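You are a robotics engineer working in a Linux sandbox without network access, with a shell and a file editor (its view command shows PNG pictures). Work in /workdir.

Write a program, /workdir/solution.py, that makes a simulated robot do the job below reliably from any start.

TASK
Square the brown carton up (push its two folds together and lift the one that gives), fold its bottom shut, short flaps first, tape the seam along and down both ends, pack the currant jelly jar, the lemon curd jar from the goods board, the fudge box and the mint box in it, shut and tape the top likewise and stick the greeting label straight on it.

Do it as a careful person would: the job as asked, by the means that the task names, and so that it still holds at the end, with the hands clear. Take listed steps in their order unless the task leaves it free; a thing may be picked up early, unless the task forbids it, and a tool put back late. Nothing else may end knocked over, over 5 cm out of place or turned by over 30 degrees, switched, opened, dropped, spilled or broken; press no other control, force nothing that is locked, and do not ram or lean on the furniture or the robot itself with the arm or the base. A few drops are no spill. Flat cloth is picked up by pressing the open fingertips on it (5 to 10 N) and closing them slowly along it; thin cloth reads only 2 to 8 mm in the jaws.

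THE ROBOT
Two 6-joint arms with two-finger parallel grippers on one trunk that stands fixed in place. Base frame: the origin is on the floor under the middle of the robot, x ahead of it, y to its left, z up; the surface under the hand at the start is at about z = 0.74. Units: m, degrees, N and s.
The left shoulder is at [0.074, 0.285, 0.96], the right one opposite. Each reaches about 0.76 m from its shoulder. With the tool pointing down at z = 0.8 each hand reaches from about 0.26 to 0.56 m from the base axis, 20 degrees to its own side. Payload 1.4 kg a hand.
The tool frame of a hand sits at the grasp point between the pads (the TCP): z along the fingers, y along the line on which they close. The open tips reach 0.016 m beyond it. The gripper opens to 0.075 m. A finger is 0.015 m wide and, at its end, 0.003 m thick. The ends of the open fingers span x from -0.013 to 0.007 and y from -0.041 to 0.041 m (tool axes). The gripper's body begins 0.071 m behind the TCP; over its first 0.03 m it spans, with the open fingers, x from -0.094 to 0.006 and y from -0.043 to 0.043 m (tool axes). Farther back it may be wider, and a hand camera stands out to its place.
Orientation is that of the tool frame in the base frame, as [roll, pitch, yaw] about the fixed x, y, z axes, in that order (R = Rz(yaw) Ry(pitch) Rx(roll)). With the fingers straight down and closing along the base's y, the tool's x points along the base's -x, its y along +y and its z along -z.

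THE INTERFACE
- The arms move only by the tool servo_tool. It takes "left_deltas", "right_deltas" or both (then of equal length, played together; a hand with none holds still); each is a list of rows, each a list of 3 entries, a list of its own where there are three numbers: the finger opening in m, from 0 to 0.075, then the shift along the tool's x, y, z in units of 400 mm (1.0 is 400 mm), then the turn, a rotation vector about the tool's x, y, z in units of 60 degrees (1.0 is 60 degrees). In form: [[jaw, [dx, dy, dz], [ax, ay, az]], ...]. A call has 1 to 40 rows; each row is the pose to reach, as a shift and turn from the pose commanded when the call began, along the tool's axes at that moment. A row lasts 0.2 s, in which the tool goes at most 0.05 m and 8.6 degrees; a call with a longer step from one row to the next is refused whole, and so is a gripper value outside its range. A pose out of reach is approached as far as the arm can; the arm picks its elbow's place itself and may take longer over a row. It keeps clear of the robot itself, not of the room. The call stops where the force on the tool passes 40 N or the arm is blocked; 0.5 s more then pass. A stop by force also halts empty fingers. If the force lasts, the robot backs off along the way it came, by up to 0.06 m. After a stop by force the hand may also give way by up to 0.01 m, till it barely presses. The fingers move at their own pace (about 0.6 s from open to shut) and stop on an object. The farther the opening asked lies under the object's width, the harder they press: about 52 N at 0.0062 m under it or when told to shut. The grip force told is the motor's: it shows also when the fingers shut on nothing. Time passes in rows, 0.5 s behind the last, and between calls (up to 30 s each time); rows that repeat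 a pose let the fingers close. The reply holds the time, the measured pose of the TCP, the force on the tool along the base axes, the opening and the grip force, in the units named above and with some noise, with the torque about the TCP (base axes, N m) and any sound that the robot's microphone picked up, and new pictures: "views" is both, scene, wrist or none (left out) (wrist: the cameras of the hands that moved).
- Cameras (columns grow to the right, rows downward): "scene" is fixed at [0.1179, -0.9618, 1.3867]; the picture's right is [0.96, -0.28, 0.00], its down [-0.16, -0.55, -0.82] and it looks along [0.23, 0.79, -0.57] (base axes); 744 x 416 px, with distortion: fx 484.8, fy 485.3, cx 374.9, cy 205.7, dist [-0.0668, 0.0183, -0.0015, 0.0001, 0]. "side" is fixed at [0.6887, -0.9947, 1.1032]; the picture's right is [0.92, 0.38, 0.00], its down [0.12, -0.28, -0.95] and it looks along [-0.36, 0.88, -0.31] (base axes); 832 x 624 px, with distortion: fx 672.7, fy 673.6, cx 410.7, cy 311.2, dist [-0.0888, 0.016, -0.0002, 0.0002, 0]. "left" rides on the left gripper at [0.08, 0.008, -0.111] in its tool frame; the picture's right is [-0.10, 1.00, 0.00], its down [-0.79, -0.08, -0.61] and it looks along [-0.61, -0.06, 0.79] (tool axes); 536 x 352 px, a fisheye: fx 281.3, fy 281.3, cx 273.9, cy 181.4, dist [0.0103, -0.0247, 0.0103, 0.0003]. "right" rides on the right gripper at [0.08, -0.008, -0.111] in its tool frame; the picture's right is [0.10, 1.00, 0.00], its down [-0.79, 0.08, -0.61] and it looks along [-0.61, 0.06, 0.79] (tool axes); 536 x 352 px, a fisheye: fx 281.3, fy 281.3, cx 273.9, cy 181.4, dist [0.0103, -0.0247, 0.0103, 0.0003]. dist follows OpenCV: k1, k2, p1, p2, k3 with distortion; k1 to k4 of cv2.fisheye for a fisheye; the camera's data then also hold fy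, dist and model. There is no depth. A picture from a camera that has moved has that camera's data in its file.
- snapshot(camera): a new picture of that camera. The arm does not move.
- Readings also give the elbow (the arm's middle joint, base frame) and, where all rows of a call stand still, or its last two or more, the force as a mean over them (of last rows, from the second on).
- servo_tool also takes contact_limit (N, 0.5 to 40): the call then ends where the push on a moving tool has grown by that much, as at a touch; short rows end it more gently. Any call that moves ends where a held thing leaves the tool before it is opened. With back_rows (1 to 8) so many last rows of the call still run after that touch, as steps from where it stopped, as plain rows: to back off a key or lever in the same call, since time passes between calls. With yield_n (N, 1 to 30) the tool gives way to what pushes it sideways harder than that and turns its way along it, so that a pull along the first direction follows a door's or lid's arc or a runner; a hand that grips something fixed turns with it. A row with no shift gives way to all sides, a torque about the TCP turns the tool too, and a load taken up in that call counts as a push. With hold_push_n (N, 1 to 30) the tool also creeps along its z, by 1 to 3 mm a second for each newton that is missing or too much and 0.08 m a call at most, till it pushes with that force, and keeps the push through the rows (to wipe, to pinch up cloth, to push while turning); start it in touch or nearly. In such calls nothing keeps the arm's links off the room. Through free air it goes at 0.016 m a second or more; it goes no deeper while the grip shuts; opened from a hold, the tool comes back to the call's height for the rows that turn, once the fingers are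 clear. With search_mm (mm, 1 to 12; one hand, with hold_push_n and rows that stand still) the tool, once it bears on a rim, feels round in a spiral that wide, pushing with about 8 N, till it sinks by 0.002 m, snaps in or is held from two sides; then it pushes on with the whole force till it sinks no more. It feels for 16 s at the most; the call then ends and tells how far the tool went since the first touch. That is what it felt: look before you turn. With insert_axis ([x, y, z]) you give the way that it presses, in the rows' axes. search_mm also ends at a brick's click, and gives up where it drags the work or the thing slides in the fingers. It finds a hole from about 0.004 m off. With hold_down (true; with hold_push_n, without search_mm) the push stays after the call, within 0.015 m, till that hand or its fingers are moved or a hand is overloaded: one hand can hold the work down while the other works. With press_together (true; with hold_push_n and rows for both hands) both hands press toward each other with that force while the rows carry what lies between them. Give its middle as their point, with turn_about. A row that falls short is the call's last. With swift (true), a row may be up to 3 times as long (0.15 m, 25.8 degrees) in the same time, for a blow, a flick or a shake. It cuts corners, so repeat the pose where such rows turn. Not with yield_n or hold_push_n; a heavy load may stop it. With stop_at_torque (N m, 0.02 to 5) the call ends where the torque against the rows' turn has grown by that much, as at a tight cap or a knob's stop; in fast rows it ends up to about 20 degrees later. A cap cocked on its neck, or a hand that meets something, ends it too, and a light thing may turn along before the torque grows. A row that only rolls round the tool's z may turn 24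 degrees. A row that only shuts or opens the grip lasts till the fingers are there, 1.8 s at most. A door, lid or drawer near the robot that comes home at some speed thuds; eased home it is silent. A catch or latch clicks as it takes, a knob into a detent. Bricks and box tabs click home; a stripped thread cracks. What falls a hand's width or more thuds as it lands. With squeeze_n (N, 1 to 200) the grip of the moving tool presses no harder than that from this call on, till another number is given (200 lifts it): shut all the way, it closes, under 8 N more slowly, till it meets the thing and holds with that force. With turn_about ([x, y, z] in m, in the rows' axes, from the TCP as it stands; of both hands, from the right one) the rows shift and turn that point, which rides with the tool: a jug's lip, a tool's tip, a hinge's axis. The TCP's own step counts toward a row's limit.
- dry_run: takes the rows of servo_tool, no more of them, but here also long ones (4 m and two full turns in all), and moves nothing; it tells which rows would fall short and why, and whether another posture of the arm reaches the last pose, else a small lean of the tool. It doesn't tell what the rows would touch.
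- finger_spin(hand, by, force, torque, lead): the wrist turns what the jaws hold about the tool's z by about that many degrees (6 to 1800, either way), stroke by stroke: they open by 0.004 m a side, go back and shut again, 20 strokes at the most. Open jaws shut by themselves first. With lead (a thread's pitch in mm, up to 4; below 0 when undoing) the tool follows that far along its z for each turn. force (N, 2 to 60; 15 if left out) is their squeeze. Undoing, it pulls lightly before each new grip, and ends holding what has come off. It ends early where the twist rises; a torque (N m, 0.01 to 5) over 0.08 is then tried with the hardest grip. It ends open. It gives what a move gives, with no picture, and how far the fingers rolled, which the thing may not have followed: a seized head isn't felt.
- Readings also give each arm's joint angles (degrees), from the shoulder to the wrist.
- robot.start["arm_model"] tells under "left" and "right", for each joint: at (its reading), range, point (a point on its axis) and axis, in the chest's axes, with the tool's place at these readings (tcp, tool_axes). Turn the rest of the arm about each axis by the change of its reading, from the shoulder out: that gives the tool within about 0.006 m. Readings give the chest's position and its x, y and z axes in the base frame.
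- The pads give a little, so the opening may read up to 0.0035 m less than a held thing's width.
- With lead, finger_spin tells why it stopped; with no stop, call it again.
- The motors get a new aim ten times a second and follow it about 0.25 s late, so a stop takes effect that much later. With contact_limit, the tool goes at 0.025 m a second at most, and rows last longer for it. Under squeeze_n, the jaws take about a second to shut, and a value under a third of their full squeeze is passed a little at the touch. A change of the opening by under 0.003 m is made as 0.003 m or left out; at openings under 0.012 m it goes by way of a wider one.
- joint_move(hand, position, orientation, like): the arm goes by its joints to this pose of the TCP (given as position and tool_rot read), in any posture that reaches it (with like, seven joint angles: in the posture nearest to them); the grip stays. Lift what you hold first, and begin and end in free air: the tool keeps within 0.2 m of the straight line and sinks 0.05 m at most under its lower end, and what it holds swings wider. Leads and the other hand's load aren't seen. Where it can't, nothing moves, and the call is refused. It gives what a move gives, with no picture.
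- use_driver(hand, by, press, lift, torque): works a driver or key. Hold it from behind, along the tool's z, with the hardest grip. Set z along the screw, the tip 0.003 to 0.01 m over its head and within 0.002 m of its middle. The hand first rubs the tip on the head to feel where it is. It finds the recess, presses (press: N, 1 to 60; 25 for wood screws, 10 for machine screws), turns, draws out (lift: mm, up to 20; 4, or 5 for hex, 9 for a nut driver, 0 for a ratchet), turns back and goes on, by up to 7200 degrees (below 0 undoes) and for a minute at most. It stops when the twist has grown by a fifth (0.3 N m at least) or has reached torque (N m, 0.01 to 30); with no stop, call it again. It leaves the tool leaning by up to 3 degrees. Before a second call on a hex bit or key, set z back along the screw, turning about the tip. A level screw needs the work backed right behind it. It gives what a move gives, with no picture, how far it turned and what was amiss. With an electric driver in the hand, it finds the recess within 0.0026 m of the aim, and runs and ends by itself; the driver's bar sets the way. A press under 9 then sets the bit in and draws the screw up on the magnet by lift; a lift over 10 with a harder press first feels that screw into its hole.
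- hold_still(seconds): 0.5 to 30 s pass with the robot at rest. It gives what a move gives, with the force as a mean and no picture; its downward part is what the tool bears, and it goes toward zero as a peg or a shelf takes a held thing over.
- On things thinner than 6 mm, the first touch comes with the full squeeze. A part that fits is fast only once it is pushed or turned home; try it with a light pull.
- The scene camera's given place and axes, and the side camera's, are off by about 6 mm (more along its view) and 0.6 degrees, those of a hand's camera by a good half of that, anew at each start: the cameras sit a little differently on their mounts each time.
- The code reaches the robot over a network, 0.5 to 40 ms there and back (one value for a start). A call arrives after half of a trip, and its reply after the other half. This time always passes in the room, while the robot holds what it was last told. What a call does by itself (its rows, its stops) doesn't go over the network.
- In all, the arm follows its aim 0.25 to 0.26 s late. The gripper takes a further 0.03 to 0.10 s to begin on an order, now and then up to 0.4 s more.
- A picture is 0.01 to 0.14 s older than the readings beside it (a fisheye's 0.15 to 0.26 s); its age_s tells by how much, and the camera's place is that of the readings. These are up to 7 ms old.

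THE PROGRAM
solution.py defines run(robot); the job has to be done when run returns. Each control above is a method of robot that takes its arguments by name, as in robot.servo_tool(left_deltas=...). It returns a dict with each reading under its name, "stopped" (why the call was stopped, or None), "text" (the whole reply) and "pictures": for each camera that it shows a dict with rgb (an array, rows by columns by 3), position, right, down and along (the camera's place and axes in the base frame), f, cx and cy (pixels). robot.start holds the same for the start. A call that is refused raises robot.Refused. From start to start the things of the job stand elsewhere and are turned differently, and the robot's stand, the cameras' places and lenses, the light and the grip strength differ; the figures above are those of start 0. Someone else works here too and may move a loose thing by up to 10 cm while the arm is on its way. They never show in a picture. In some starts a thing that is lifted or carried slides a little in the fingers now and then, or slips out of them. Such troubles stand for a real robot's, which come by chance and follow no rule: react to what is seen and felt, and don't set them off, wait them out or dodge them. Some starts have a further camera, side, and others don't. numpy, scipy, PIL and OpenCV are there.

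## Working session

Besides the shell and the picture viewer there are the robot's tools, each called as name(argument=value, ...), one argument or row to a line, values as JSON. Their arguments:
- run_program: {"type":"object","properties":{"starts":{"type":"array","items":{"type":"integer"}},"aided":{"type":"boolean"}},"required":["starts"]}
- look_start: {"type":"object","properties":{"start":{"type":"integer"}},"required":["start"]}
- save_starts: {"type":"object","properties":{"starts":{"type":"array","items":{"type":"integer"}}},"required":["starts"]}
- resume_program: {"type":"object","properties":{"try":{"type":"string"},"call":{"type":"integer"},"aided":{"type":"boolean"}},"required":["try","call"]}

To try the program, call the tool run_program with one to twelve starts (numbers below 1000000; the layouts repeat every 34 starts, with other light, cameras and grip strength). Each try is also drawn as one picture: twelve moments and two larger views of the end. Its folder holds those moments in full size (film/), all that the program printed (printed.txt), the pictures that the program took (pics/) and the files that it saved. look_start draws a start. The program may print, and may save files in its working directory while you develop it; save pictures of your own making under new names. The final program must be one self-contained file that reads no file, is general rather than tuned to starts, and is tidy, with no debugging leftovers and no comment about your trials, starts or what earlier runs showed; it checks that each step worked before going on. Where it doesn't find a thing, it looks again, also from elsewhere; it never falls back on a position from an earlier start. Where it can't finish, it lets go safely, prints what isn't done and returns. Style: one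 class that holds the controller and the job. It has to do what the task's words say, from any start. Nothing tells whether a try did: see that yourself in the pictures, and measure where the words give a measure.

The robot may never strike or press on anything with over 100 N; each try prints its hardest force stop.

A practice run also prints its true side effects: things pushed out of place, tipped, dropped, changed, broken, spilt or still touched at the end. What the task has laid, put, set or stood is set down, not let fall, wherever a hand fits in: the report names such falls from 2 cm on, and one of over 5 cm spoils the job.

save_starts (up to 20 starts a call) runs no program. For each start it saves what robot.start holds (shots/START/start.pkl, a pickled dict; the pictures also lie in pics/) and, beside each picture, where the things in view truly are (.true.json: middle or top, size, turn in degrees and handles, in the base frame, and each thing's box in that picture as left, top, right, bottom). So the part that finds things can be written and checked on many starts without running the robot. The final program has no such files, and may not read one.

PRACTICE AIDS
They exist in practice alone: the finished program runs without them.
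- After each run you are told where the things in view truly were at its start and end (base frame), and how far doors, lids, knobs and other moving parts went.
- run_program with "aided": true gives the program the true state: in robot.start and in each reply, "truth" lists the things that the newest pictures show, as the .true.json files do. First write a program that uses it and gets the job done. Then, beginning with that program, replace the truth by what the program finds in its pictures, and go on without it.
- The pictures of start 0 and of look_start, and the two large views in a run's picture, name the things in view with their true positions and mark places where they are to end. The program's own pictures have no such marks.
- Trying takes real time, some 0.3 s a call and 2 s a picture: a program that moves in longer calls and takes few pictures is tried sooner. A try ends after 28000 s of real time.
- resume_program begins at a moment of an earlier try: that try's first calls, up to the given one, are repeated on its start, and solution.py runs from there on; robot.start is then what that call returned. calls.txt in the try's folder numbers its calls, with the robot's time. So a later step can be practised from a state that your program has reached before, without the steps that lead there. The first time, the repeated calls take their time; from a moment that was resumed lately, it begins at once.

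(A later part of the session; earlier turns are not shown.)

```bash
cd /workdir; cat src/76_tape.py src/78_turn.py
```

```text
    # ------------------------------------------------------------------ taping

    @staticmethod
    def gun_grips(taping):
        """Tool poses in the gun's frame, the best first: those for taping, or all that reach it where it lies."""
        others = [(35, 0), (25, 0), (45, 0), (12, 180), (15, 0), (25, 180), (0, 180), (5, 0), (-15, 180)]
        pitch, roll = np.transpose([(12, 180), (5, 180), (19, 180)] if taping else others)
        return pose([-0.087, -0.024, 0.029], attitude(0, pitch, roll))

    def plan_gun(self, frames, taping):
        """The right hand's best grip on the gun at some frames; at the first it may lean, and the gun turns with it."""
        grips = self.gun_grips(taping)
        rank, lean = options(range(len(grips)), [0] if taping else [0, -14, 14, -28, 28])
        grips = grips[rank.astype(int)]
        leaning = pose(grips[:, :3, 3], spin(0, lean) @ grips[:, :3, :3])
        tools = np.stack([frames[0] @ leaning] + [frame @ grips for frame in frames[1:]], 1)
        tools = np.concatenate([tools, backed(tools, 0.06)], 1)
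        best, worth = self.choose("right", tools, 0.001 * rank + 0.002 * np.abs(lean), 0.012, jaw=0.05, skip=FINGERTIPS,
                                  ignore=["tape gun"], other=False)
        return SimpleNamespace(hand="right", grip=leaning[best], held=grips[best], worth=worth)

    def parking_place(self):
        """A place near the gun's own where it can be taken in the grip for taping."""
        home = self.at["tape gun"]
        x, y, turn = options(np.arange(max(self.edge + 0.1, 0.32), 0.53, 0.02),
                             home[1, 3] + np.arange(-0.1, 0.07, 0.02), np.arange(65, 116, 10))
        frames = pose(np.c_[x, y, 0 * x + TABLE], spin(2, turn + np.degrees(np.arctan2(y + 0.3, x - 0.06))))
        points = place(frames, GUN_BALLS[:, :3])
        cartons = [block(frame, [0.22, 0.16, 0.3]) for frame in (self.at["carton"], self.work_places("top")[0][0])]
        room = np.min([self.room(points, ("tape gun",)) - 0.05]
                      + [self.distance(points, box).min(-1) - 0.14 for box in cartons], 0)
        here, there = (self.solve("right", at @ self.gun_grips(False))[1] for at in (home, frames[:, None]))
        taping = self.solve("right", frames[:, None] @ self.gun_grips(True))[1]
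        ease = np.minimum(np.minimum(here, there).max(1), taping.max(1))
        return frames[np.argmax(np.minimum(ease, 15) * 0.005 + np.minimum(room, 0) - 0.1 * np.abs(y - home[1, 3]))]

    def take_gun(self, taping, also=()):
        """Pick the tape gun up by its handle, in a grip that serves at other frames too."""
        for attempt in range(3):
            plan = self.reach_for("tape gun", lambda: self.plan_gun([self.at["tape gun"], *also], taping), 0.05, 0.06)
            tool = self.at["tape gun"] @ plan.grip
            if self.grasp("right", tool, 0.022, 200, 0.06):
                self.gun_home = self.at["tape gun"] if self.gun_home is None else self.gun_home
                self.hold_gun(inverse(plan.held))
                if taping:
                    self.mark_gun()
                return self.lift("right", tool, 0.14 if taping else 0.04)
        raise RuntimeError("the tape gun cannot be gripped")

    def hold_gun(self, in_hand):
        self.take("tape gun", "right", in_hand, 0.46, GUN_BALLS, (-0.01, -0.015, 0.029))

    def sight_gun(self):
        """A picture from the hand that holds the gun, and the frame in which the gun is taken to be."""
        view = self.snap("right")
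        return view, view.frame @ inverse(self.mount["right"]) @ self.load["right"].frame

    def mark_gun(self):
        """Note the tape roll's edges as the hand sees them while the gun still lies flat."""
        view, frame = self.sight_gun()
        radius, angle = options(np.arange(0.03, 0.06, 0.0004), np.arange(90, 271, 3))
        axes = spin(2, angle)
        points = radius[:, None] * axes[..., 0] + 0.054 * UP
        seen, across = self.sighted(view, place(frame, points), axes[..., 1] @ frame[:3, :3].T, [])
        strong = self.support(view, place(frame, points[None, seen]), across)[0] > 0.7
        self.gun_marks = points[seen][strong], across[strong]

    def gauge_gun(self):
        """See from those edges how far the gun has slid and turned between the fingers."""
        (view, frame), (points, across), in_hand = self.sight_gun(), self.gun_marks, self.load["right"].frame
        slide, aside, turn = options(0.0007 * np.arange(-4, 16), 0.0005 * np.arange(-2, 3), np.arange(-12, 13))
        pivot = inverse(in_hand)[:3, 3]
        moves = pose(pivot + np.c_[slide, aside, 0 * slide], spin(1, turn)) @ pose(-pivot)
        fits = self.support(view, place(frame @ moves, points), across).mean(1)
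        if fits.max() > SURE:
            self.hold_gun(in_hand @ moves[np.argmax(fits - 0.01 * np.abs(turn) - 10 * np.abs(slide))])
        self.bearing["right"] = place(self.load["right"].frame, ROLLER)

    def over(self, hand, tool, height):
        """The pose straight over another that is as near to a height as the arm allows."""
        heights = np.linspace(height, 0.03, 6)
        tools = pose(tool[:3, 3] + np.outer(heights, UP), tool[:3, :3])
        return tools[self.choose(hand, tools[:, None], -0.1 * heights, 0.01, other=False)[0]]

    def lift(self, hand, tool, height):
        self.line(**{hand: [shifted(tool, 0.02 * UP), self.over(hand, tool, height)]}, speed=0.07)

    def put_down(self, hand, frame, jaw, back=0.06):
        """Set what a hand bears straight down at a frame and let go of it."""
        load = self.load[hand]
        tool = frame @ inverse(load.frame)
        self.make_way(hand, tool)
        self.go(hand, self.over(hand, tool, np.clip((self.aimed(hand) - tool)[2, 3], 0.03, 0.14)), speed=0.15)
        self.line(**{hand: shifted(tool, 0.03 * UP)}, speed=0.08)
        self.settle(hand, within=0.004, tries=1)
        self.line(**{hand: shifted(tool, 0.002 * UP)}, speed=0.025)
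        self.load[hand] = None
        self.line(**{hand: tool}, hold=2, push={hand: -UP})
        self.leave(hand, jaw, backed(tool, back))
        self.note(load.name, frame)

    def move_gun(self, frame):
        self.take_gun(False, [frame])
        self.put_down("right", frame, 0.05)

    def rolling_gun(self, seam, stops):
        """Tool poses that have the roller's axis at places (along, up) of the seam's frame, the gun leaning onward."""
        along, up, lean = np.transpose(stops)
        rollers = pose(np.stack([along, 0 * along, up], -1), spin(1, lean) @ aim(EY, -UP))
        return seam @ rollers @ pose(-ROLLER) @ inverse(self.load["right"].frame)

    def plan_shutting(self, seam, other):
        """Where the left hand's open fingertips press both long flaps down, out of the gun's way."""
        along, pitch, turn = options([0.04, 0.055, 0.07], np.arange(20, 56, 5), [-15, 0, 15])
        tools = seam @ tip_at(np.outer(along, EX), attitude(180 + turn, pitch))
        cost = 0.1 * np.abs(along - 0.05) + 0.0001 * (np.abs(pitch - 38) + 2 * np.abs(turn))
        best, worth = self.choose("left", np.stack([shifted(tools, 0.08 * UP), tools], 1), cost, 0.012, jaw=OPEN,
                                  ignore=("carton",) + self.packed, other=other)
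        return SimpleNamespace(tool=tools[best], worth=worth)

    def plan_steadying(self, seam, stops):
        """Where a left fingertip, leaning enough to grip, holds the carton down: as near the seam as the gun allows."""
        along, across, yaw, roll = options(np.arange(0.03, 0.091, 0.015), np.arange(-0.056, 0, 0.012),
                                           np.arange(90, 161, 5), [90, -90])
        tools = seam @ tip_at(np.c_[along, across, 0 * along], attitude(yaw, 49, roll))
        balls = self.arm_balls("left", self.solve("left", tools)[0], 0, FINGERTIPS)
        gun_arm = self.solve("right", self.rolling_gun(seam, stops))[0]
        gap = np.min([self.apart("left", *balls, q) for q in gun_arm], 0)
        aside = shifted(tools, np.outer(-0.058 - across, seam[:3, 1]) + 0.02 * UP)
        cost = 0.04 * along - 0.3 * across - np.minimum(gap, 0.018) - 2 * np.minimum(gap, 0.006)
        best, worth = self.choose("left", np.stack([aside, tools], 1), cost, 0.012, jaw=0, skip=FINGERTIPS,
                                  ignore=("carton",) + self.packed, other=False)
        return SimpleNamespace(tool=tools[best], aside=aside[best], worth=min(worth, gap[best]))

    def steady(self, plan):
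        """Hold the carton down with the left fingertip."""
        for attempt in range(3):
            self.line(left=shifted(plan.tool, 0.012 * UP), speed=0.08)
            self.line(left=plan.tool, speed=0.025)
            if self.lean(left=-STEADYING * UP):
                return
        raise RuntimeError("the left hand cannot hold the carton down")

    def unsteady(self, plan):
        self.lean(left=0 * UP)
        self.line(left=[shifted(plan.tool, 0.015 * UP), plan.aside])

    def roll(self, seam, stops, speed=0.025, hold=0):
        """Move the gun through stops; says what was heard."""
        heard = len(self.sounds)
        if not self.line(right=self.rolling_gun(seam, stops), speed=speed, hold=hold):
            raise RuntimeError("the tape gun was stopped")
        return self.sounds[heard:]

    def poise(self, seam, stop):
        """Make sure where the roller is, and bring it exactly to a stop nearby in free air."""
        self.gauge_gun()
        self.roll(seam, [stop], 0.04)
        self.settle("right", within=0.003)

    def hover(self, seam, stop):
        self.go("right", self.rolling_gun(seam, [stop])[0])
        self.poise(seam, stop)

    def bear(self, seam, onward=0, down=0):
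        """Press the roller on the carton while the left hand holds against it; with no force given, ease off."""
        force, weight = onward * seam[:3, 0], self.push["left"][2] * UP
        if not self.lean(left=weight - 0.85 * force * weight.any(), right=force - down * UP, rows=5):
            raise RuntimeError("the hands were stopped at the carton")
        if (onward or down) and np.linalg.norm(self.miss("right")) > 0.016:
            self.bear(seam)
            raise RuntimeError("the carton gives way under the roller")

    def stamp(self, seam, stop, onward, down):
        """Set the roller on the carton and press ever harder until the tape is heard to take; says whether it did."""
        heard = len(self.sounds)
        self.roll(seam, [stop], 0.02)
        for force in (4, 5.5, 7):
            self.bear(seam, force * onward, force * down)
            if "rip" in self.sounds[heard:]:
                return True
        self.bear(seam)
        return False

    def tape_along(self, seam, stops):
        """Set the roller on the near end of the seam and roll it through stops; says what was heard on the way."""
        if not self.stamp(seam, (-SEAM_END, ROLLER_RADIUS, FIRST_LEAN), 0, 1):
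            raise RuntimeError("the tape does not take on the seam")
        self.bear(seam, 0.8, 7)
        heard = self.roll(seam, stops, hold=1)
        self.bear(seam)
        return heard

    def tape_wall(self, seam, onward, lean, depths):
        """Press the tape on an end wall depth by depth: the seam's frame as felt, and the stretches laid."""
        stretches = 0
        for k, depth in enumerate(depths):
            if k:
                self.bear(seam)
            stops = [(-onward * END_WALL, depth + more * onward, lean) for more in (0, 0.004)]
            if any(self.stamp(seam, stop, onward, 0) for stop in stops):
                stretches += 1
                felt = self.miss("right") @ seam[:3, 0] - 0.002 * onward
                seam = shifted(seam, np.clip(felt, -0.005, 0.005) * seam[:3, 0])
        return seam, stretches

    def tack(self, end):
        """Press the long flaps flat and fix them with a short strip, since tape takes only on a shut carton."""
        seam, r = self.seam(end), ROLLER_RADIUS
        stop = (0.0, r, FIRST_LEAN)
        hold = self.plan_shutting(seam, self.solve("right", self.rolling_gun(seam, [stop]))[0][0]).tool
        self.go("left", shifted(hold, 0.08 * UP), OPEN)
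        self.settle("left")
        self.line(left=shifted(hold, 0.02 * UP), speed=0.04, push={"left": -5 * UP})
        self.jaw["left"] = 0.026
        went = self.line(left=shifted(hold, 0.002 * UP), speed=0.02, hold=3, push={"left": -HOLDING * UP})
        if not went or abs(self.miss("left")[2]) > 0.012:
            raise RuntimeError("the flaps do not go down")
        self.bends.update({(end, side): 90.0 for side in HINGE})
        self.note("carton", self.at["carton"])
        self.hover(seam, (-SEAM_END, r + 0.022, FIRST_LEAN))
        heard = self.tape_along(seam, [stop])
        self.roll(seam, [(-0.02, r + 0.03, FIRST_LEAN), (-0.1, r + 0.09, FIRST_LEAN)], 0.1)
        self.line(left=shifted(hold, 0.012 * UP), speed=0.02, push={"left": 0 * UP})
        self.line(left=shifted(hold, 0.06 * UP))
        if heard.count("rip") < 2:
            raise RuntimeError(f"the tape does not take on the {end}")
        self.tacked += (end,)

    def lay_tape(self, end):
        """Run the gun up one end wall, along the seam and down the other, and cut."""
        seam, r, wall, first, last = self.seam(end), ROLLER_RADIUS, END_WALL, FIRST_LEAN, LAST_LEAN
        (high, _, deep), heard = TAIL, len(self.sounds)
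        at_first = self.plan_steadying(seam, [(-wall, deep, first), (-wall, high, first)])
        at_last = self.plan_steadying(seam, [(wall + 0.012, high, last), (wall, deep, last), (wall, deep, 34)])
        self.hover(seam, (-wall - 0.022, deep, first))
        self.go("left", at_first.aside, 0)
        self.steady(at_first)
        seam, rising = self.tape_wall(seam, 1, first, TAIL[::-1])
        self.bear(seam)
        self.unsteady(at_first)
        self.go("left", at_last.aside)
        corner = [(-wall - 0.006, high, first), (-wall - 0.002, r + 0.004, first), (-wall + 0.01, r + 0.012, first)]
        self.roll(seam, corner, 0.04)
        self.poise(seam, (-SEAM_END, r + 0.012, first))
        self.tape_along(seam, [(-0.02, r, first + 5), (0.04, r, 35), (SEAM_END, r, last - 4)])
        self.roll(seam, [(SEAM_END + 0.005, r + 0.005, last), (wall + 0.012, r, last)], 0.04)
        self.steady(at_last)
        self.poise(seam, (wall + 0.012, high, last))
        seam, sinking = self.tape_wall(seam, -1, last, TAIL)
        laid = self.sounds[heard:]
        for lean in (40, 34, 28, 22):
            if ("snap" in self.roll(seam, [(wall + 0.0003 * (42 - lean), deep, lean)], 0.02, 1)
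                    or np.linalg.norm(self.miss("right")) > 0.012):
                break
        self.bear(seam)
        self.unsteady(at_last)
        self.roll(seam, [(wall + 0.025, deep, 35), (wall + 0.025, 0.04, 35)], 0.06)
        if min(rising, sinking) < 2 or "snap" in laid[laid.index("rip"):]:
            raise RuntimeError(f"the tape on the {end} is not whole")
        self.strips += (end,)
        if min(rising, sinking) < len(TAIL) and self.strips.count(end) < 2:
            raise RuntimeError(f"the tape on the {end} is short")
        self.taped += (end,)

    def tape(self, end):
        """Shut an end's folded flaps and tape them."""
        if end in self.taped:
            return
        if end not in self.tacked:
            self.fold(end)
        self.bring(end, 0.03, taping=True)
        self.rest("left")
        if self.gun_home is None or self.plan_gun([self.at["tape gun"]], True).worth < 0.002:
            self.move_gun(self.parking_place())
        self.take_gun(True)
        if end not in self.tacked:
            self.tack(end)
        self.lay_tape(end)
        self.rest("left")
        self.gauge_gun()
        self.put_down("right", self.at["tape gun"], 0.05)
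        self.inspect(self.at["carton"])

    def return_gun(self):
        """Put the tape gun back where it lay."""
        for attempt in range(3):
            self.move_gun(self.gun_home)
            off = inverse(self.gun_home) @ self.locate("tape gun", "right")
            if np.linalg.norm(off[:2, 3]) < 0.02 and abs(heading(off[:3, 0])) < 12:
                return
        raise RuntimeError("the tape gun does not come to lie in its place")

    # ------------------------------------------------------------------ moving the taped carton

    def plan_pinch(self, middles, alongs, half=0.11):
        """Fingertip poses on two opposite walls, leaning enough to grip, that follow the point between them."""
        plan = SimpleNamespace(worth=np.inf, tools={}, middles=middles, alongs=alongs)
        turn, roll, lean = options(np.arange(-90, 91, 7.5), [1, -1], np.radians([48, 53]))
        bulk = block(pose(np.mean(middles, 0), aim(UP, alongs[len(alongs) // 2])), [2 * half - 0.004, 0.3, 0.26])
        for hand in HANDS:
            inward = SIDE[hand] * np.array(alongs)
            down = spin(0, turn) @ -UP
            axes = aim(np.outer(np.cos(lean), EX) + np.sin(lean)[:, None] * down, roll[:, None] * np.cross(down, EX))
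            tools = tip_at(middles - half * inward, aim(UP, inward) @ axes[:, None])
            before, after = (shifted(tools[:, [k]], -0.018 * inward[k]) for k in (0, -1))
            tools = np.concatenate([before, tools, after], 1)
            best, worth = self.choose(hand, tools, 0.00002 * np.abs(turn) + 0.02 * lean, 0.01, jaw=0, skip=FINGERTIPS,
                                      ignore=("carton",) + self.packed, other=False, extra=[bulk])
            plan.tools[hand], plan.worth = tools[best], min(plan.worth, worth)
        return plan

    def pinch(self, plan):
        """Press a fingertip on each of two walls and move the carton by them."""
        tools, middles, alongs = self.feasible(plan, "hold the carton by its walls").tools, plan.middles, plan.alongs
        self.make_way("left", tools["left"])
        for hand in HANDS:
            self.go(hand, tools[hand][0], 0)
        self.settle(*HANDS)
        self.line(*(tools[h][1] for h in HANDS), speed=0.02)
        self.lean(**{h: 7 * SIDE[h] * alongs[0] for h in HANDS})
        for k in range(1, len(middles)):
            lift = 0.5 * UP * (middles[k][2] > middles[k - 1][2] - 0.001)
            friction = {h: 0.3 * len(self.packed) * unit((tools[h][k + 1] - tools[h][k])[:3, 3] + 1e-9) for h in HANDS}
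            self.line(*(tools[h][k + 1] for h in HANDS), speed=0.04,
                      push={h: 7 * SIDE[h] * alongs[k] + lift + friction[h] for h in HANDS})
        self.lean(left=0 * UP, right=0 * UP)
        self.line(*(tools[h][-1] for h in HANDS), speed=0.04)

    def shove(self, target):
        """Slide the standing carton toward a frame, turning it by 30 degrees at most."""
        frame = self.at["carton"]
        turn = np.clip(wrap(heading(target[:3, 0]) - heading(frame[:3, 0]), 180), -30, 30)
        goal = pose(np.r_[target[:2, 3], frame[2, 3]], spin(2, turn) @ frame[:3, :3])
        plans = []
        for share, (axis, half) in itertools.product((1, 0.7, 0.4), ((0, 0.11), (1, 0.08))):
            if abs(frame[2, axis]) < 0.2:
                way = np.array([blend(frame, goal, t * share) for t in (0, 0.5, 1)])
                along = unit(way[:, :3, axis] * np.sign(frame[1, axis]) * [1, 1, 0])
                plan = self.plan_pinch(way[:, :3, 3] - 0.02 * abs(frame[2, 2]) * UP, along, half)
                plans.append((min(plan.worth, 0.002) + 0.015 * share - 0.001 * axis, plan, way[-1]))
        _, plan, goal = max(plans, key=lambda entry: entry[0])
        self.pinch(plan)
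        self.inspect(goal)

    @staticmethod
    def tipped(frame, quarters):
        """The frame of the carton with a shut bottom after quarter turns about its seam."""
        axes = frame[:3, :3] @ spin(0, 90 * quarters)
        return pose(np.r_[frame[:2, 3], TABLE + (RIM, WIDTH / 2 + CARD, SHUT)[round(axes[2, 2]) + 1]], axes)

    def turn_over(self):
        """Stand the carton on its bottom: lifted by its ends off the middle, it tips over one edge after another."""
        for attempt in range(7):
            frame, home = self.at["carton"], self.work_places("top")[0][0]
            if frame[2, 2] > 0.9:
                return self.bring("top")
            along = unit(frame[:3, 0] * np.sign(frame[1, 0]) * [1, 1, 0])
            if frame[2, 2] < -0.9:
                onward, pivot, edge, carry = np.cross(along, UP), (-0.052, -0.008), (WIDTH / 2 + CARD, -RIM), 0.08
            else:
                onward, pivot, edge, carry = -frame[:3, 2], (-0.038, -0.022), (SHUT, -WIDTH / 2 - CARD), 0.045
            arm = np.subtract(edge, pivot)
            start = frame[:3, 3] + pivot[0] * onward + pivot[1] * UP
            high, low = TABLE + np.hypot(*arm) + 0.01, TABLE + arm[0]
            way = [(0, start[2]), ((carry - 0.05) / 2, high), (carry - 0.05, high), (carry, (high + low) / 2),
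                   (carry, low - 0.002)]
            middles = np.array([np.r_[start[:2] + ahead * onward[:2], z] for ahead, z in way])
            plan = self.plan_pinch(middles, [along] * len(way))
            if plan.worth < 0.003 or np.linalg.norm((frame - home)[:2, 3]) > 0.08:
                self.shove(pose(home[:3, 3], spin(2, 112)))
                continue
            self.pinch(plan)
            quarter = round(np.cross(UP, onward) @ frame[:3, 0])
            frame = shifted(frame, (carry + pivot[0] - pivot[1]) * onward)
            self.inspect(self.tipped(frame, quarter), otherwise=[self.tipped(frame, k * quarter) for k in (0, 2, 3)])
        raise RuntimeError("the carton does not turn over")
```

```bash
cd /workdir; cat src/80_pack.py src/82_label.py src/90_run.py src/99_tail.py; cat dev/trial.py
```

```text
    # ------------------------------------------------------------------ packing

    def size(self, name):
        """Width, length and height of one of the goods as it is to stand in the carton."""
        return 2 * (JAR if name.endswith("jar") else self.parts(name))[0].half

    def lies(self, name):
        return self.parts(name) is LYING_JAR

    def plan_taking(self, name, hand, frames, pitch=0, costs=0.0):
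        """A hand's best grip from above on one of the goods, at the best of some frames."""
        jar, (_, length, height) = name.endswith("jar"), self.size(name)
        along = SLOTS[name][-1] * (hand == "right" and length > 0.06)
        level = 0.045 if self.lies(name) else 0.059 if jar else height + 0.002
        grips = (pose(matrix=spin(2, np.arange(0, 360, 15 if jar else 180)))
                 @ pose([0, -along, level], spin(2, 90) @ attitude(0, pitch)))
        tools = (np.array(frames)[:, None] @ grips).reshape(-1, 4, 4)
        best, worth = self.choose(hand, np.stack([backed(tools, 0.06), tools, shifted(tools, 0.03 * UP)], 1),
                                  np.repeat(costs + np.zeros(len(frames)), len(grips)), 0.008, jaw=OPEN,
                                  ignore=[name, "goods board"], other=False)
        return SimpleNamespace(hand=hand, frame=frames[best // len(grips)], grip=grips[best % len(grips)], worth=worth)

    def plan_packing(self, name):
        """The right hand takes the thing upright if it can; else it is first moved, or stood up, to where it can."""
        own = LYING if self.lies(name) else np.eye(4)
        plan = self.plan_taking(name, "right", [self.at[name]])
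        if plan.worth > -0.002 and not self.lies(name):
            return SimpleNamespace(hand="right", grip=plan.grip, held=plan.grip, relay=None, worth=plan.worth)
        x, y, yaw = options(np.arange(max(self.edge + 0.045, 0.26), 0.53, 0.015), np.arange(-0.26, 0.13, 0.015),
                            [0] if name.endswith("jar") else [70, 95, 120])
        spots = np.c_[x, y, 0 * x + TABLE]
        board = self.distance(spots + 0.004 * UP, block(self.at["goods board"], [0.18, 0.18, 1]))
        spots[:, 2] += BOARD * (board < 0)
        room = np.minimum(self.room((spots + 0.03 * UP)[:, None], (name, "goods board")) - 0.035,
                          np.abs(board) + 0.012 * (board < 0))
        costs = 0.3 * np.maximum(np.hypot(x - 0.06, y + 0.3) - 0.43, 0) + np.maximum(0.045 - room, 0) - 0.01 * y
        order = np.argsort(costs)[:80]
        spots = pose(spots[order], spin(2, yaw[order]))
        costs = costs[order] - [max(self.plan_taking(name, "right", [spot]).worth, -0.05) for spot in spots]
        plans = []
        ways = (HANDS, (45, -45, 57, -57)) if self.lies(name) else (["left"], (10, 0, 20, 30, 40))
        for hand, pitch in itertools.product(*ways):
            take = self.plan_taking(name, hand, [self.at[name] @ own], pitch)
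            put = self.plan_taking(name, hand, spots, pitch, costs)
            worth = min(take.worth, put.worth, self.plan_taking(name, "right", [put.frame]).worth)
            plans.append(SimpleNamespace(hand=hand, grip=own @ take.grip, held=take.grip,
                                         relay=put.frame @ put.grip @ inverse(take.grip), worth=worth))
        return max(plans, key=lambda plan: plan.worth)

    def plan_slot(self, name):
        """The right hand's poses over the carton and down in it; the wrist turns only as far as its joints need."""
        x, y, yaw, lean, _ = SLOTS[name]
        carton, turns = self.at["carton"], np.arange(-24, 25, 3)
        width, _, height = self.size(name)
        tool = backed(carton @ pose([x, y, 0], spin(2, yaw + 180) @ spin(0, -lean) @ DOWN), height - 0.042)
        foot = place(tool @ self.load["right"].frame, lattice([-width / 2, width / 2], [0], [0]))
        tool = shifted(tool, (TABLE + 2 * CARD - foot[:, 2].min()) * UP)
        low = tool @ pose(-WRIST_TO_TCP) @ pose(matrix=spin(2, turns)) @ pose(WRIST_TO_TCP)
        tilt = rotation(-0.22 * unit(np.cross(UP, carton[:3, 3] - self.base["right"])))
        inward = 0.4 * (carton - low)[:, :3, 3] * [1, 1, 0]
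        high = pose(low[:, :3, 3] + inward + 0.192 * UP, tilt @ aim(-UP, low[:, :3, 0]))
        best, worth = self.choose("right", np.stack([high, shifted(low, 0.09 * UP), low], 1), 0.0004 * np.abs(turns),
                                  0.01, jaw=0.06, ignore=("carton",) + self.packed, other=False)
        return SimpleNamespace(high=high[best], low=low[best], worth=worth)

    def lower_in(self, name):
        """Set what the right hand bears down in its slot, once the carton is seen to be still in place."""
        slot, carton, width = self.plan_slot(name), self.at["carton"], self.width("right")
        over = shifted(slot.low, 0.09 * UP)
        self.make_way("right", slot.high)
        self.go("right", slot.high, speed=0.18)
        self.inspect(carton)
        if np.abs(self.at["carton"] - carton)[:2, 3].max() > 0.015:
            raise RuntimeError("the carton has been moved")
        self.note("carton", carton)
        self.make_way("right", np.array([over, slot.low]))
        self.line(right=over, speed=0.08)
        self.settle("right")
        self.line(right=shifted(slot.low, 0.012 * UP), speed=0.05)
        self.line(right=shifted(slot.low, -0.003 * UP), speed=0.02, hold=1)
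        if self.miss("right")[2] > 0.017:
            self.line(right=[over, slot.high], speed=0.06)
            raise RuntimeError(f"the {name} does not go down into the carton")
        frame = slot.low @ self.load["right"].frame
        self.load["right"] = None
        self.grip("right", 0, 2)
        self.grip("right", width + 0.008)
        self.packed += (name,)
        self.line(right=[over, shifted(slot.high, -0.02 * UP)], speed=0.08)
        self.note(name, pose(np.r_[frame[:2, 3], TABLE + 2 * CARD], spin(2, heading(frame[:3, 0]))))

    def pack(self, name):
        """Put one of the goods into the carton and see that it stands there."""
        for attempt in range(5):
            if name in self.packed:
                return
            self.bring("top", 0.03, 7)
            plan = self.reach_for(name, lambda: self.feasible(self.plan_packing(name), f"reach the {name}"), OPEN, 0.06)
            hand, tool, (width, length, height) = plan.hand, self.at[name] @ plan.grip, self.size(name)
            if not self.grasp(hand, tool, width + 0.001, 50 if self.lies(name) else 25, 0.06):
                continue
            if self.lies(name):
                self.shapes[name] = SHAPES[name]
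            balls = lattice([0], np.array([-1, 1]) * max(length / 2 - 0.025, 0), [0.025, height - 0.022], [0.028])
            self.take(name, hand, inverse(plan.held), 0.22 if name.endswith("jar") else 0.07, balls, (0, 0, height / 2))
            self.lift(hand, tool, 0.15 if plan.relay is None else 0.04)
            if plan.relay is not None:
                self.put_down(hand, plan.relay, OPEN)
                continue
            self.lower_in(name)
            self.locate(name, "right", 80)
            return self.inspect(self.at["carton"])
        raise RuntimeError(f"the {name} cannot be packed")

    # ------------------------------------------------------------------ the label

    def label_arc(self, angles):
        """Frames of the label, level and along the seam, as the pinched end comes down about the end that is stuck."""
        angles = np.radians(angles)
        shift = np.c_[0.096 - 0.095 * np.cos(angles), 0 * angles - 0.033, 0.095 * np.sin(angles) - 0.0745]
        return self.seam("top") @ pose(matrix=spin(2, 180)) @ pose(shift)

    def plan_label(self):
        """The left hand pinches the end that overhangs the feeder, tilting the sheet about its short axis only."""
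        tilt, turn, roll = options([22, 28, 34], np.arange(-50, 51, 10), [1, -1])
        grips = tip_at([-0.039, 0, 0.0745], spin(1, tilt) @ spin(2, turn) @ aim(EX, np.outer(roll, EY)))
        taken = self.at["label"] @ grips
        tools = np.stack([backed(taken, 0.05), taken] + [frame @ grips for frame in self.label_arc([50, 6])], 1)
        best, worth = self.choose("left", tools, 0.00005 * np.abs(turn) + 0.0002 * np.abs(tilt - 28), 0.006, jaw=0.014,
                                  skip=FINGERTIPS, ignore=["label"], other=False)
        return SimpleNamespace(hand="left", grip=grips[best], worth=worth)

    def peel_label(self):
        """Pinch the label's free end and draw it off its feeder."""
        grip = self.reach_for("label", self.plan_label, 0.03, 0.05).grip
        frame = self.at["label"]
        self.line(left=frame @ grip, speed=0.03)
        self.settle("left")
        self.grip("left", 0, squeeze_n=200)
        self.line(left=frame @ shifted(grip, [-0.03, 0, 0.01]), speed=0.03)
        self.line(left=frame @ shifted(grip, [-0.1, 0, 0.06]), speed=0.05)
        self.take("label", "left", inverse(grip), 0, np.array([(0, 0, 0.05, 0.035), (0.03, 0, 0.02, 0.035)]))

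    def dab(self, spot, axes):
        """Press the right fingertips on a spot."""
        self.line(right=[shifted(self.aimed("right"), 0.012 * UP), tip_at(spot + 0.012 * UP, axes)], speed=0.05,
                  push={"right": [0 * UP] * 4})
        self.line(right=tip_at(spot, axes), speed=0.02)
        self.lean(right=-6 * UP)

    def lay_label(self):
        """Lay the label on the top from its hanging end, pin that down, let go and press the rest on."""
        arc = self.label_arc([52, 45, 35, 25, 15, 6]) @ inverse(self.load["left"].frame)
        self.go("left", shifted(arc[0], 0.015 * UP), speed=0.15)
        self.settle("left")
        self.line(left=arc[1:], speed=0.03)
        self.load["left"] = None
        spots = place(self.label_arc([0])[0], lattice([0.035, *np.linspace(0.049, -0.049, 7)], [0], [0.0745]))
        axes, _ = self.stance("right", spots[:1], cost=0.01 * STANCES[:, 2, 2], enough=0.02, ignore=["carton"],
                              extra=[block(self.at["carton"], [0.217, 0.157, 0.085])])
        self.go("right", tip_at(spots[0] + 0.02 * UP, axes), 0)
        self.settle("right", within=0.004, tries=1)
        self.dab(spots[0], axes)
        self.jaw["left"] = 0.014
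        self.line(left=shifted(arc[-1], 0.007 * UP), hold=3)
        self.line(left=shifted(backed(arc[-1], 0.03), 0.012 * UP), speed=0.03)
        self.line(left=shifted(backed(arc[-1], 0.07), 0.03 * UP), speed=0.05)
        self.rest("left")
        for spot in spots[1:]:
            self.dab(spot, axes)
        self.line(right=shifted(self.aimed("right"), 0.04 * UP), speed=0.05, push={"right": [0 * UP] * 4})

    def stick_label(self):
        """Move the label from its feeder to the carton's top and see that it lies there."""
        self.bring("top", 0.05, 14, True)
        self.rest("right")
        self.peel_label()
        self.lay_label()
        lying, views = self.label_arc([0])[0], []
        for hand in HANDS[::-1] * 2:
            views.append(self.lookout(hand, place(lying, 0.0745 * UP), 0.28, 70, views))
            if self.confirm(views, "label", lying, 0.02) is not None:
                return
        raise RuntimeError("the label is not seen on the carton")

    # ------------------------------------------------------------------ the job

    def look_around(self):
        """Calibrate the arms and cameras and find all things."""
        views = self.survey()
        points = self.calibrate(views)
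        self.take_stock([view for view in views if view.name in HANDS], points)

    def steps(self):
        return [("looking over the table", self.look_around),
                ("squaring the carton", self.square),
                ("standing it bottom up", lambda: self.bring("bottom", 0.02, 7)),
                ("folding its bottom", lambda: self.fold("bottom")),
                ("taping its bottom", lambda: self.tape("bottom")),
                ("turning it over", self.turn_over),
                *((f"packing the {name}", lambda name=name: self.pack(name)) for name in GOODS),
                ("folding its top", lambda: self.fold("top")),
                ("taping its top", lambda: self.tape("top")),
                ("sticking the label on", self.stick_label),
                ("putting the tape gun back", self.return_gun),
                ("taking the hands clear", lambda: self.rest(*HANDS))]

    def let_go(self):
        """Draw both hands off the work, set down what they bear where they took it, and take them clear."""
        for hand in HANDS[::-1]:
            back, up = options([0, 0.03, 0.06], [0, 0.03, 0.06, 0.09])
            tool = self.aimed(hand)
            tools = pose(tool[:3, 3] + np.outer(up, UP) - np.outer(back, tool[:3, 2]), tool[:3, :3])
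            clear = tools[self.choose(hand, tools[:, None], 0.05 * np.hypot(back, up), 0.03)[0]]
            if self.load[hand] is None:
                self.leave(hand, min(self.width(hand) + 0.02, OPEN) if self.width(hand) > 0.001 else 0, clear)
            else:
                self.lean(**{hand: 0 * UP})
                self.line(**{hand: clear})
        for hand in HANDS:
            if self.load[hand] is not None:
                self.put_down(hand, self.at[self.load[hand].name], min(self.width(hand) + 0.025, OPEN))
        self.rest(*HANDS)

    def recover(self):
        """Let go, and measure the carton anew: it may have slid, tipped, sheared or opened its flaps."""
        if "goods board" not in self.at:
            return self.let_go()
        frame, end = self.at["carton"], "top" if "bottom" in self.taped else "bottom"
        long, short = ([(end, side) for side in sides if self.bends[end, side] > 0 and end not in self.tacked]
                       for sides in (("front", "back"), ("left", "right")))
        self.bends.update({key: min(self.bends[key], 48) for key in long})
        if all(load is None or load.name != "carton" for load in self.load.values()):
            self.note("carton", frame)
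        self.let_go()
        name, hand = self.fallen or (None, None)
        tipped = [self.tipped(frame, k) for k in (1, 2, 3) if name == "carton" or end == "top" and not self.packed]
        self.inspect(frame, 14 * (not self.tacked), long or short, tipped)
        if name in SHAPES:
            if self.is_over(self.locate(name, hand, 80 if name in GOODS else 60), "carton") and name in GOODS:
                self.packed += (name,)
        self.fallen = None

    def attempt(self, name, step):
        """Try a step a few times; says whether it was done."""
        for tries in range(10):
            try:
                if tries:
                    self.recover()
                step()
                return True
            except Exception as trouble:
                self.report(name, trouble)
        return False

    @staticmethod
    def report(name, trouble):
        print(f"Trouble in {name}: {trouble}.")

    def run(self):
        steps = self.steps()
        while steps and self.attempt(*steps[0]):
            steps.pop(0)
        if steps:
            try:
                self.let_go()
            except Exception as trouble:
                self.report("letting go", trouble)
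            print("Not done: " + "; ".join(name for name, _ in steps) + ".")
        else:
            print("The carton is packed, taped and labelled.")


def run(robot):
    CartonPacker(robot).run()
"runs the job's steps with checkpoints and compares what is seen with the truth"
import sys;sys.path.insert(0,'/workdir/dev')
from exp import *
from paper import true_frame,TN
import time,traceback
def fmt(v,k=1):return '['+' '.join(f'{x:.0f}' for x in np.ravel(v)*k)+']'
T0=time.time()
Unfinished=RuntimeError
class Cap(BaseException):pass
class Trial(X):
    last_fit=0;cap=2300;verbose=();seen={}
    def say(s,*a,quiet=False):
        a=(f"[{s.robot.n}] {s.reply['time']:.0f}s"+(f" real {time.time()-T0:.0f} cpu {time.process_time():.0f}" if a[0]=='CK' else ''),*a)
        print(*a,file=open('log.txt','a'))
        if not quiet:print(*a)
    def snap(s,n):
        v=super().snap(n);s.seen={**s.seen,**s.robot.truth};return v
    def true_carton(s):
        t=s.seen;a=[t[k]['now'] if 'back' not in k else 180-t[k]['now'] for k in t if k.endswith('wall')];sh=90-a[0] if a else s.shear
        A,B,bends=[],[],{}
        for k in HINGE:
            n='brown carton'+('' if k=='front' else f' {k} wall')
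            if n in t:A.append(s.wall(k,sh)[0][:3,3]);B.append(t[n]['centre'])
            for e in ENDS:
                f=t.get(f'brown carton {k} {e} flap')
                if f:F=s.flap(e,k,f['now'],sh);A+=[F[:3,3],place(F,[0,0,.038])];B+=[f['pivot'],f['centre']];bends[e,k]=f['now']
        if len(A)<4:return None
        A,B=np.array(A),np.array(B);R=Rotation.align_vectors(B-B.mean(0),A-A.mean(0))[0].as_matrix();F=pose(B.mean(0)-R@A.mean(0),R)
        if F[:3,0]@s.at['carton'][:3,0]<0:F=F@pose(matrix=spin(2,180));bends={(e,OPPOSITE[k]):v for (e,k),v in bends.items()}
        return F,sh,bends
    def compare(s,tag,F=None):
        T=s.true_carton();F=s.at['carton'] if F is None else F
        if T is None:return s.say(tag,'no truth')
        calm=np.abs((F-T[0])[:3,3]).max()<.009 and np.linalg.norm(rotvec(F[:3,:3]@T[0][:3,:3].T))<.05 and s.last_fit>.45 and tag.endswith(('(1)','(2)')) and tag.startswith(('pack','lower_in','crease','fold'))
        s.say(tag,fmt(F[:3,3],1e3),round(heading(F[:3,0])),'err',fmt((F-T[0])[:3,3],1e3),fmt(np.degrees(rotvec(F[:3,:3]@T[0][:3,:3].T))),f'shear {s.shear:.0f}/{T[1]:.0f} fit {s.last_fit:.2f}',
              ' '.join(f'{e[0]}{k[0]}{s.bends[e,k]:.0f}/{v:.0f}' for (e,k),v in T[2].items() if (abs(v)>4 or s.bends[e,k]) and not (e=='bottom' and s.at['carton'][2,2]>-.5 and v>85)),quiet=calm)
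    def inspect(s,expected,*a,**k):
        s.seen={};k0=getattr(s,'looks',0);V=[];snap=s.snap
        s.snap=lambda n:V.append(snap(n)) or V[-1]
        before=dict(shear=s.shear,bends=dict(s.bends),obstacles=dict(s.obstacles))
        try:return super().inspect(expected,*a,**k)
        finally:
            del s.snap;s.compare(f'{sys._getframe(1).f_code.co_name}({len(V)})')
            for v in V:v.fields={}
            pickle.dump(dict(V=V,expected=expected,a=a,k=k,before=before,truth=s.true_carton(),got=s.at['carton']),open(f'look{s.robot.n}.pkl','wb'))
    def locate(s,name,*a):
        s.seen={};F=super().locate(name,*a);s.check(name);return F
    def report(s,name,e):
        s.say('TROUBLE',name,repr(e),[f'{f.name}:{f.lineno}' for f in traceback.extract_tb(e.__traceback__)[1:]]);s.ck(f'trouble{s.robot.n}')
    def confirm(s,views,name,frame,*a):
        F=super().confirm(views,name,frame,*a)
        if frame is not None:
            e=''
            if TN.get(name,name) in s.seen and name!='carton':
                T=true_frame(s.seen,name);G=frame if F is None else F;e=f"err{fmt((G-T)[:2,3],1e3)} {wrap(heading(G[:3,0])-heading(T[:3,0]),SHAPES[name][2] or 1):.0f}"
            s.say('confirm',name,len(views),f'fit {s.fits:.2f}','NO' if F is None else 'moved'+fmt((F-frame)[:2,3],1e3),e,quiet=F is not None)
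        return F
    def recognise(s,*a,**k):
        s.last_fit=0;return super().recognise(*a,**k)
    def size_up(s,*a,**k):
        r=super().size_up(*a,**k);s.last_fit=max(s.last_fit,r[1]);return r
    def gauge_gun(s):
        A=s.load['right'].frame;s.seen={};V=[];snap=s.snap;s.snap=lambda n:V.append(snap(n)) or V[-1]
        try:super().gauge_gun()
        finally:del s.snap
        D=inverse(A)@s.load['right'].frame;t=s.seen.get('red tape gun');W=s.tool('right')@s.load['right'].frame;e=''
        if t:e=f"truth centre{fmt(place(inverse(W),t['centre'])-[-.0333,-.007,.029],1e3)} handle{fmt(place(inverse(W),t['handles'][0]),1e3)}"
        big=np.abs(place(D,ROLLER)-ROLLER).max()>.003
        s.say('gauge',f'n{len(s.gun_marks[0])} hub',fmt(place(D,.029*UP)-.029*UP,1e3),f'turn {np.degrees(rotvec(D[:3,:3]))[1]:.1f} roller',fmt(place(D,ROLLER)-ROLLER,1e3),e,quiet=not big and 'gauge' not in s.verbose)
        V[0].fields={};pickle.dump(dict(V=V[0],tool=s.tool('right'),A=A,got=s.load['right'].frame,t=t),open(f'gauge{s.robot.n}.pkl','wb'))
    def match(s,*a,**k):
        r=super().match(*a,**k);s.fits=r[1];return r
    def check(s,name):
        if TN.get(name,name) in s.seen:
            T=true_frame(s.seen,name);F=s.at[name];s.say('found',name,fmt(F[:2,3],1e3),'err',fmt((F-T)[:2,3],1e3),round(wrap(heading(F[:3,0])-heading(T[:3,0]),SHAPES[name][2] or 1)))
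    def look_around(s):
        s.seen=dict(s.robot.truth);super().look_around();s.compare('flat')
        pickle.dump(dict(edge=s.edge,leaflet=s.obstacles.get('leaflet'),at=s.at,T=s.seen),open('room.pkl','wb'))
    def play(s,paths,**k):
        if s.reply['time']>s.cap:raise Cap
        heard=len(s.sounds);r=super().play(paths,**k);f=sys._getframe(1)
        while f.f_code.co_name in('line','lean','grip','play'):f=f.f_back
        while f.f_code.co_name in('sweep','go','roll','dab','bear','stamp','<genexpr>','hover','poise') :f=f.f_back
        s.say(f'{f.f_code.co_name}:{f.f_lineno}',*[f"{h[0]}{fmt(s.point(h,s.bearing[h]),1e3)} e{fmt(s.miss(h),1e3)} o{np.linalg.norm((s.sent[h]-s.read_pose(h))[:3,3])*1e3:.0f}/{np.degrees(np.linalg.norm(rotvec(s.sent[h][:3,:3]@s.read_pose(h)[:3,:3].T))):.0f} r{np.degrees(np.linalg.norm(rotvec(s.tool(h)[:3,:3]@s.aimed(h)[:3,:3].T))):.0f} w{s.width(h)*1e3:.1f}"+(f" F{fmt(s.reply[h+'_ft_force'])} q{fmt(np.degrees(s.solve(h,s.stand[h]@s.sent[h])[0]-s.solve(h,s.stand[h]@s.read_pose(h))[0]))}" if s.push[h].any() else '') for h in paths],*s.sounds[heard:],'' if r else 'STOP '+str(s.reply['stopped']),quiet=r and f.f_code.co_name not in s.verbose)
        return r
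    def ck(s,name):
        d={k:v for k,v in s.__dict__.items() if k not in('robot','verbose')};d['n']=s.robot.n;d['truth']=s.robot.truth
        pickle.dump(d,open(name+'.pkl','wb'));s.say('CK',name,quiet=True)
def trial(robot,ck=None,stop=99,verbose=(),cls=Trial):
    me=os.getcwd().split('_start')[-1]
    if isinstance(ck,dict):ck=ck[int(me)];ck=f"{ck.split('/')[0]}_start{me}/{ck.split('/')[1]}"
    import shutil;shutil.copy('/workdir/dev/packer.py','packer_copy.txt');b=cls(robot,ck);b.verbose=verbose
    for k,(name,step) in list(enumerate(b.steps()))[int(ck.split('/s')[-1])+1 if ck else 0:stop+1]:
        try:
            if not b.attempt(name,step):raise Unfinished('given up')
        except (Exception,Cap) as e:
            b.say('FAILED',name,repr(e),[f'{f.name}:{f.lineno}' for f in traceback.extract_tb(e.__traceback__)[1:]]);b.ck('failed');break
        b.ck(f's{k}')
    return b
```

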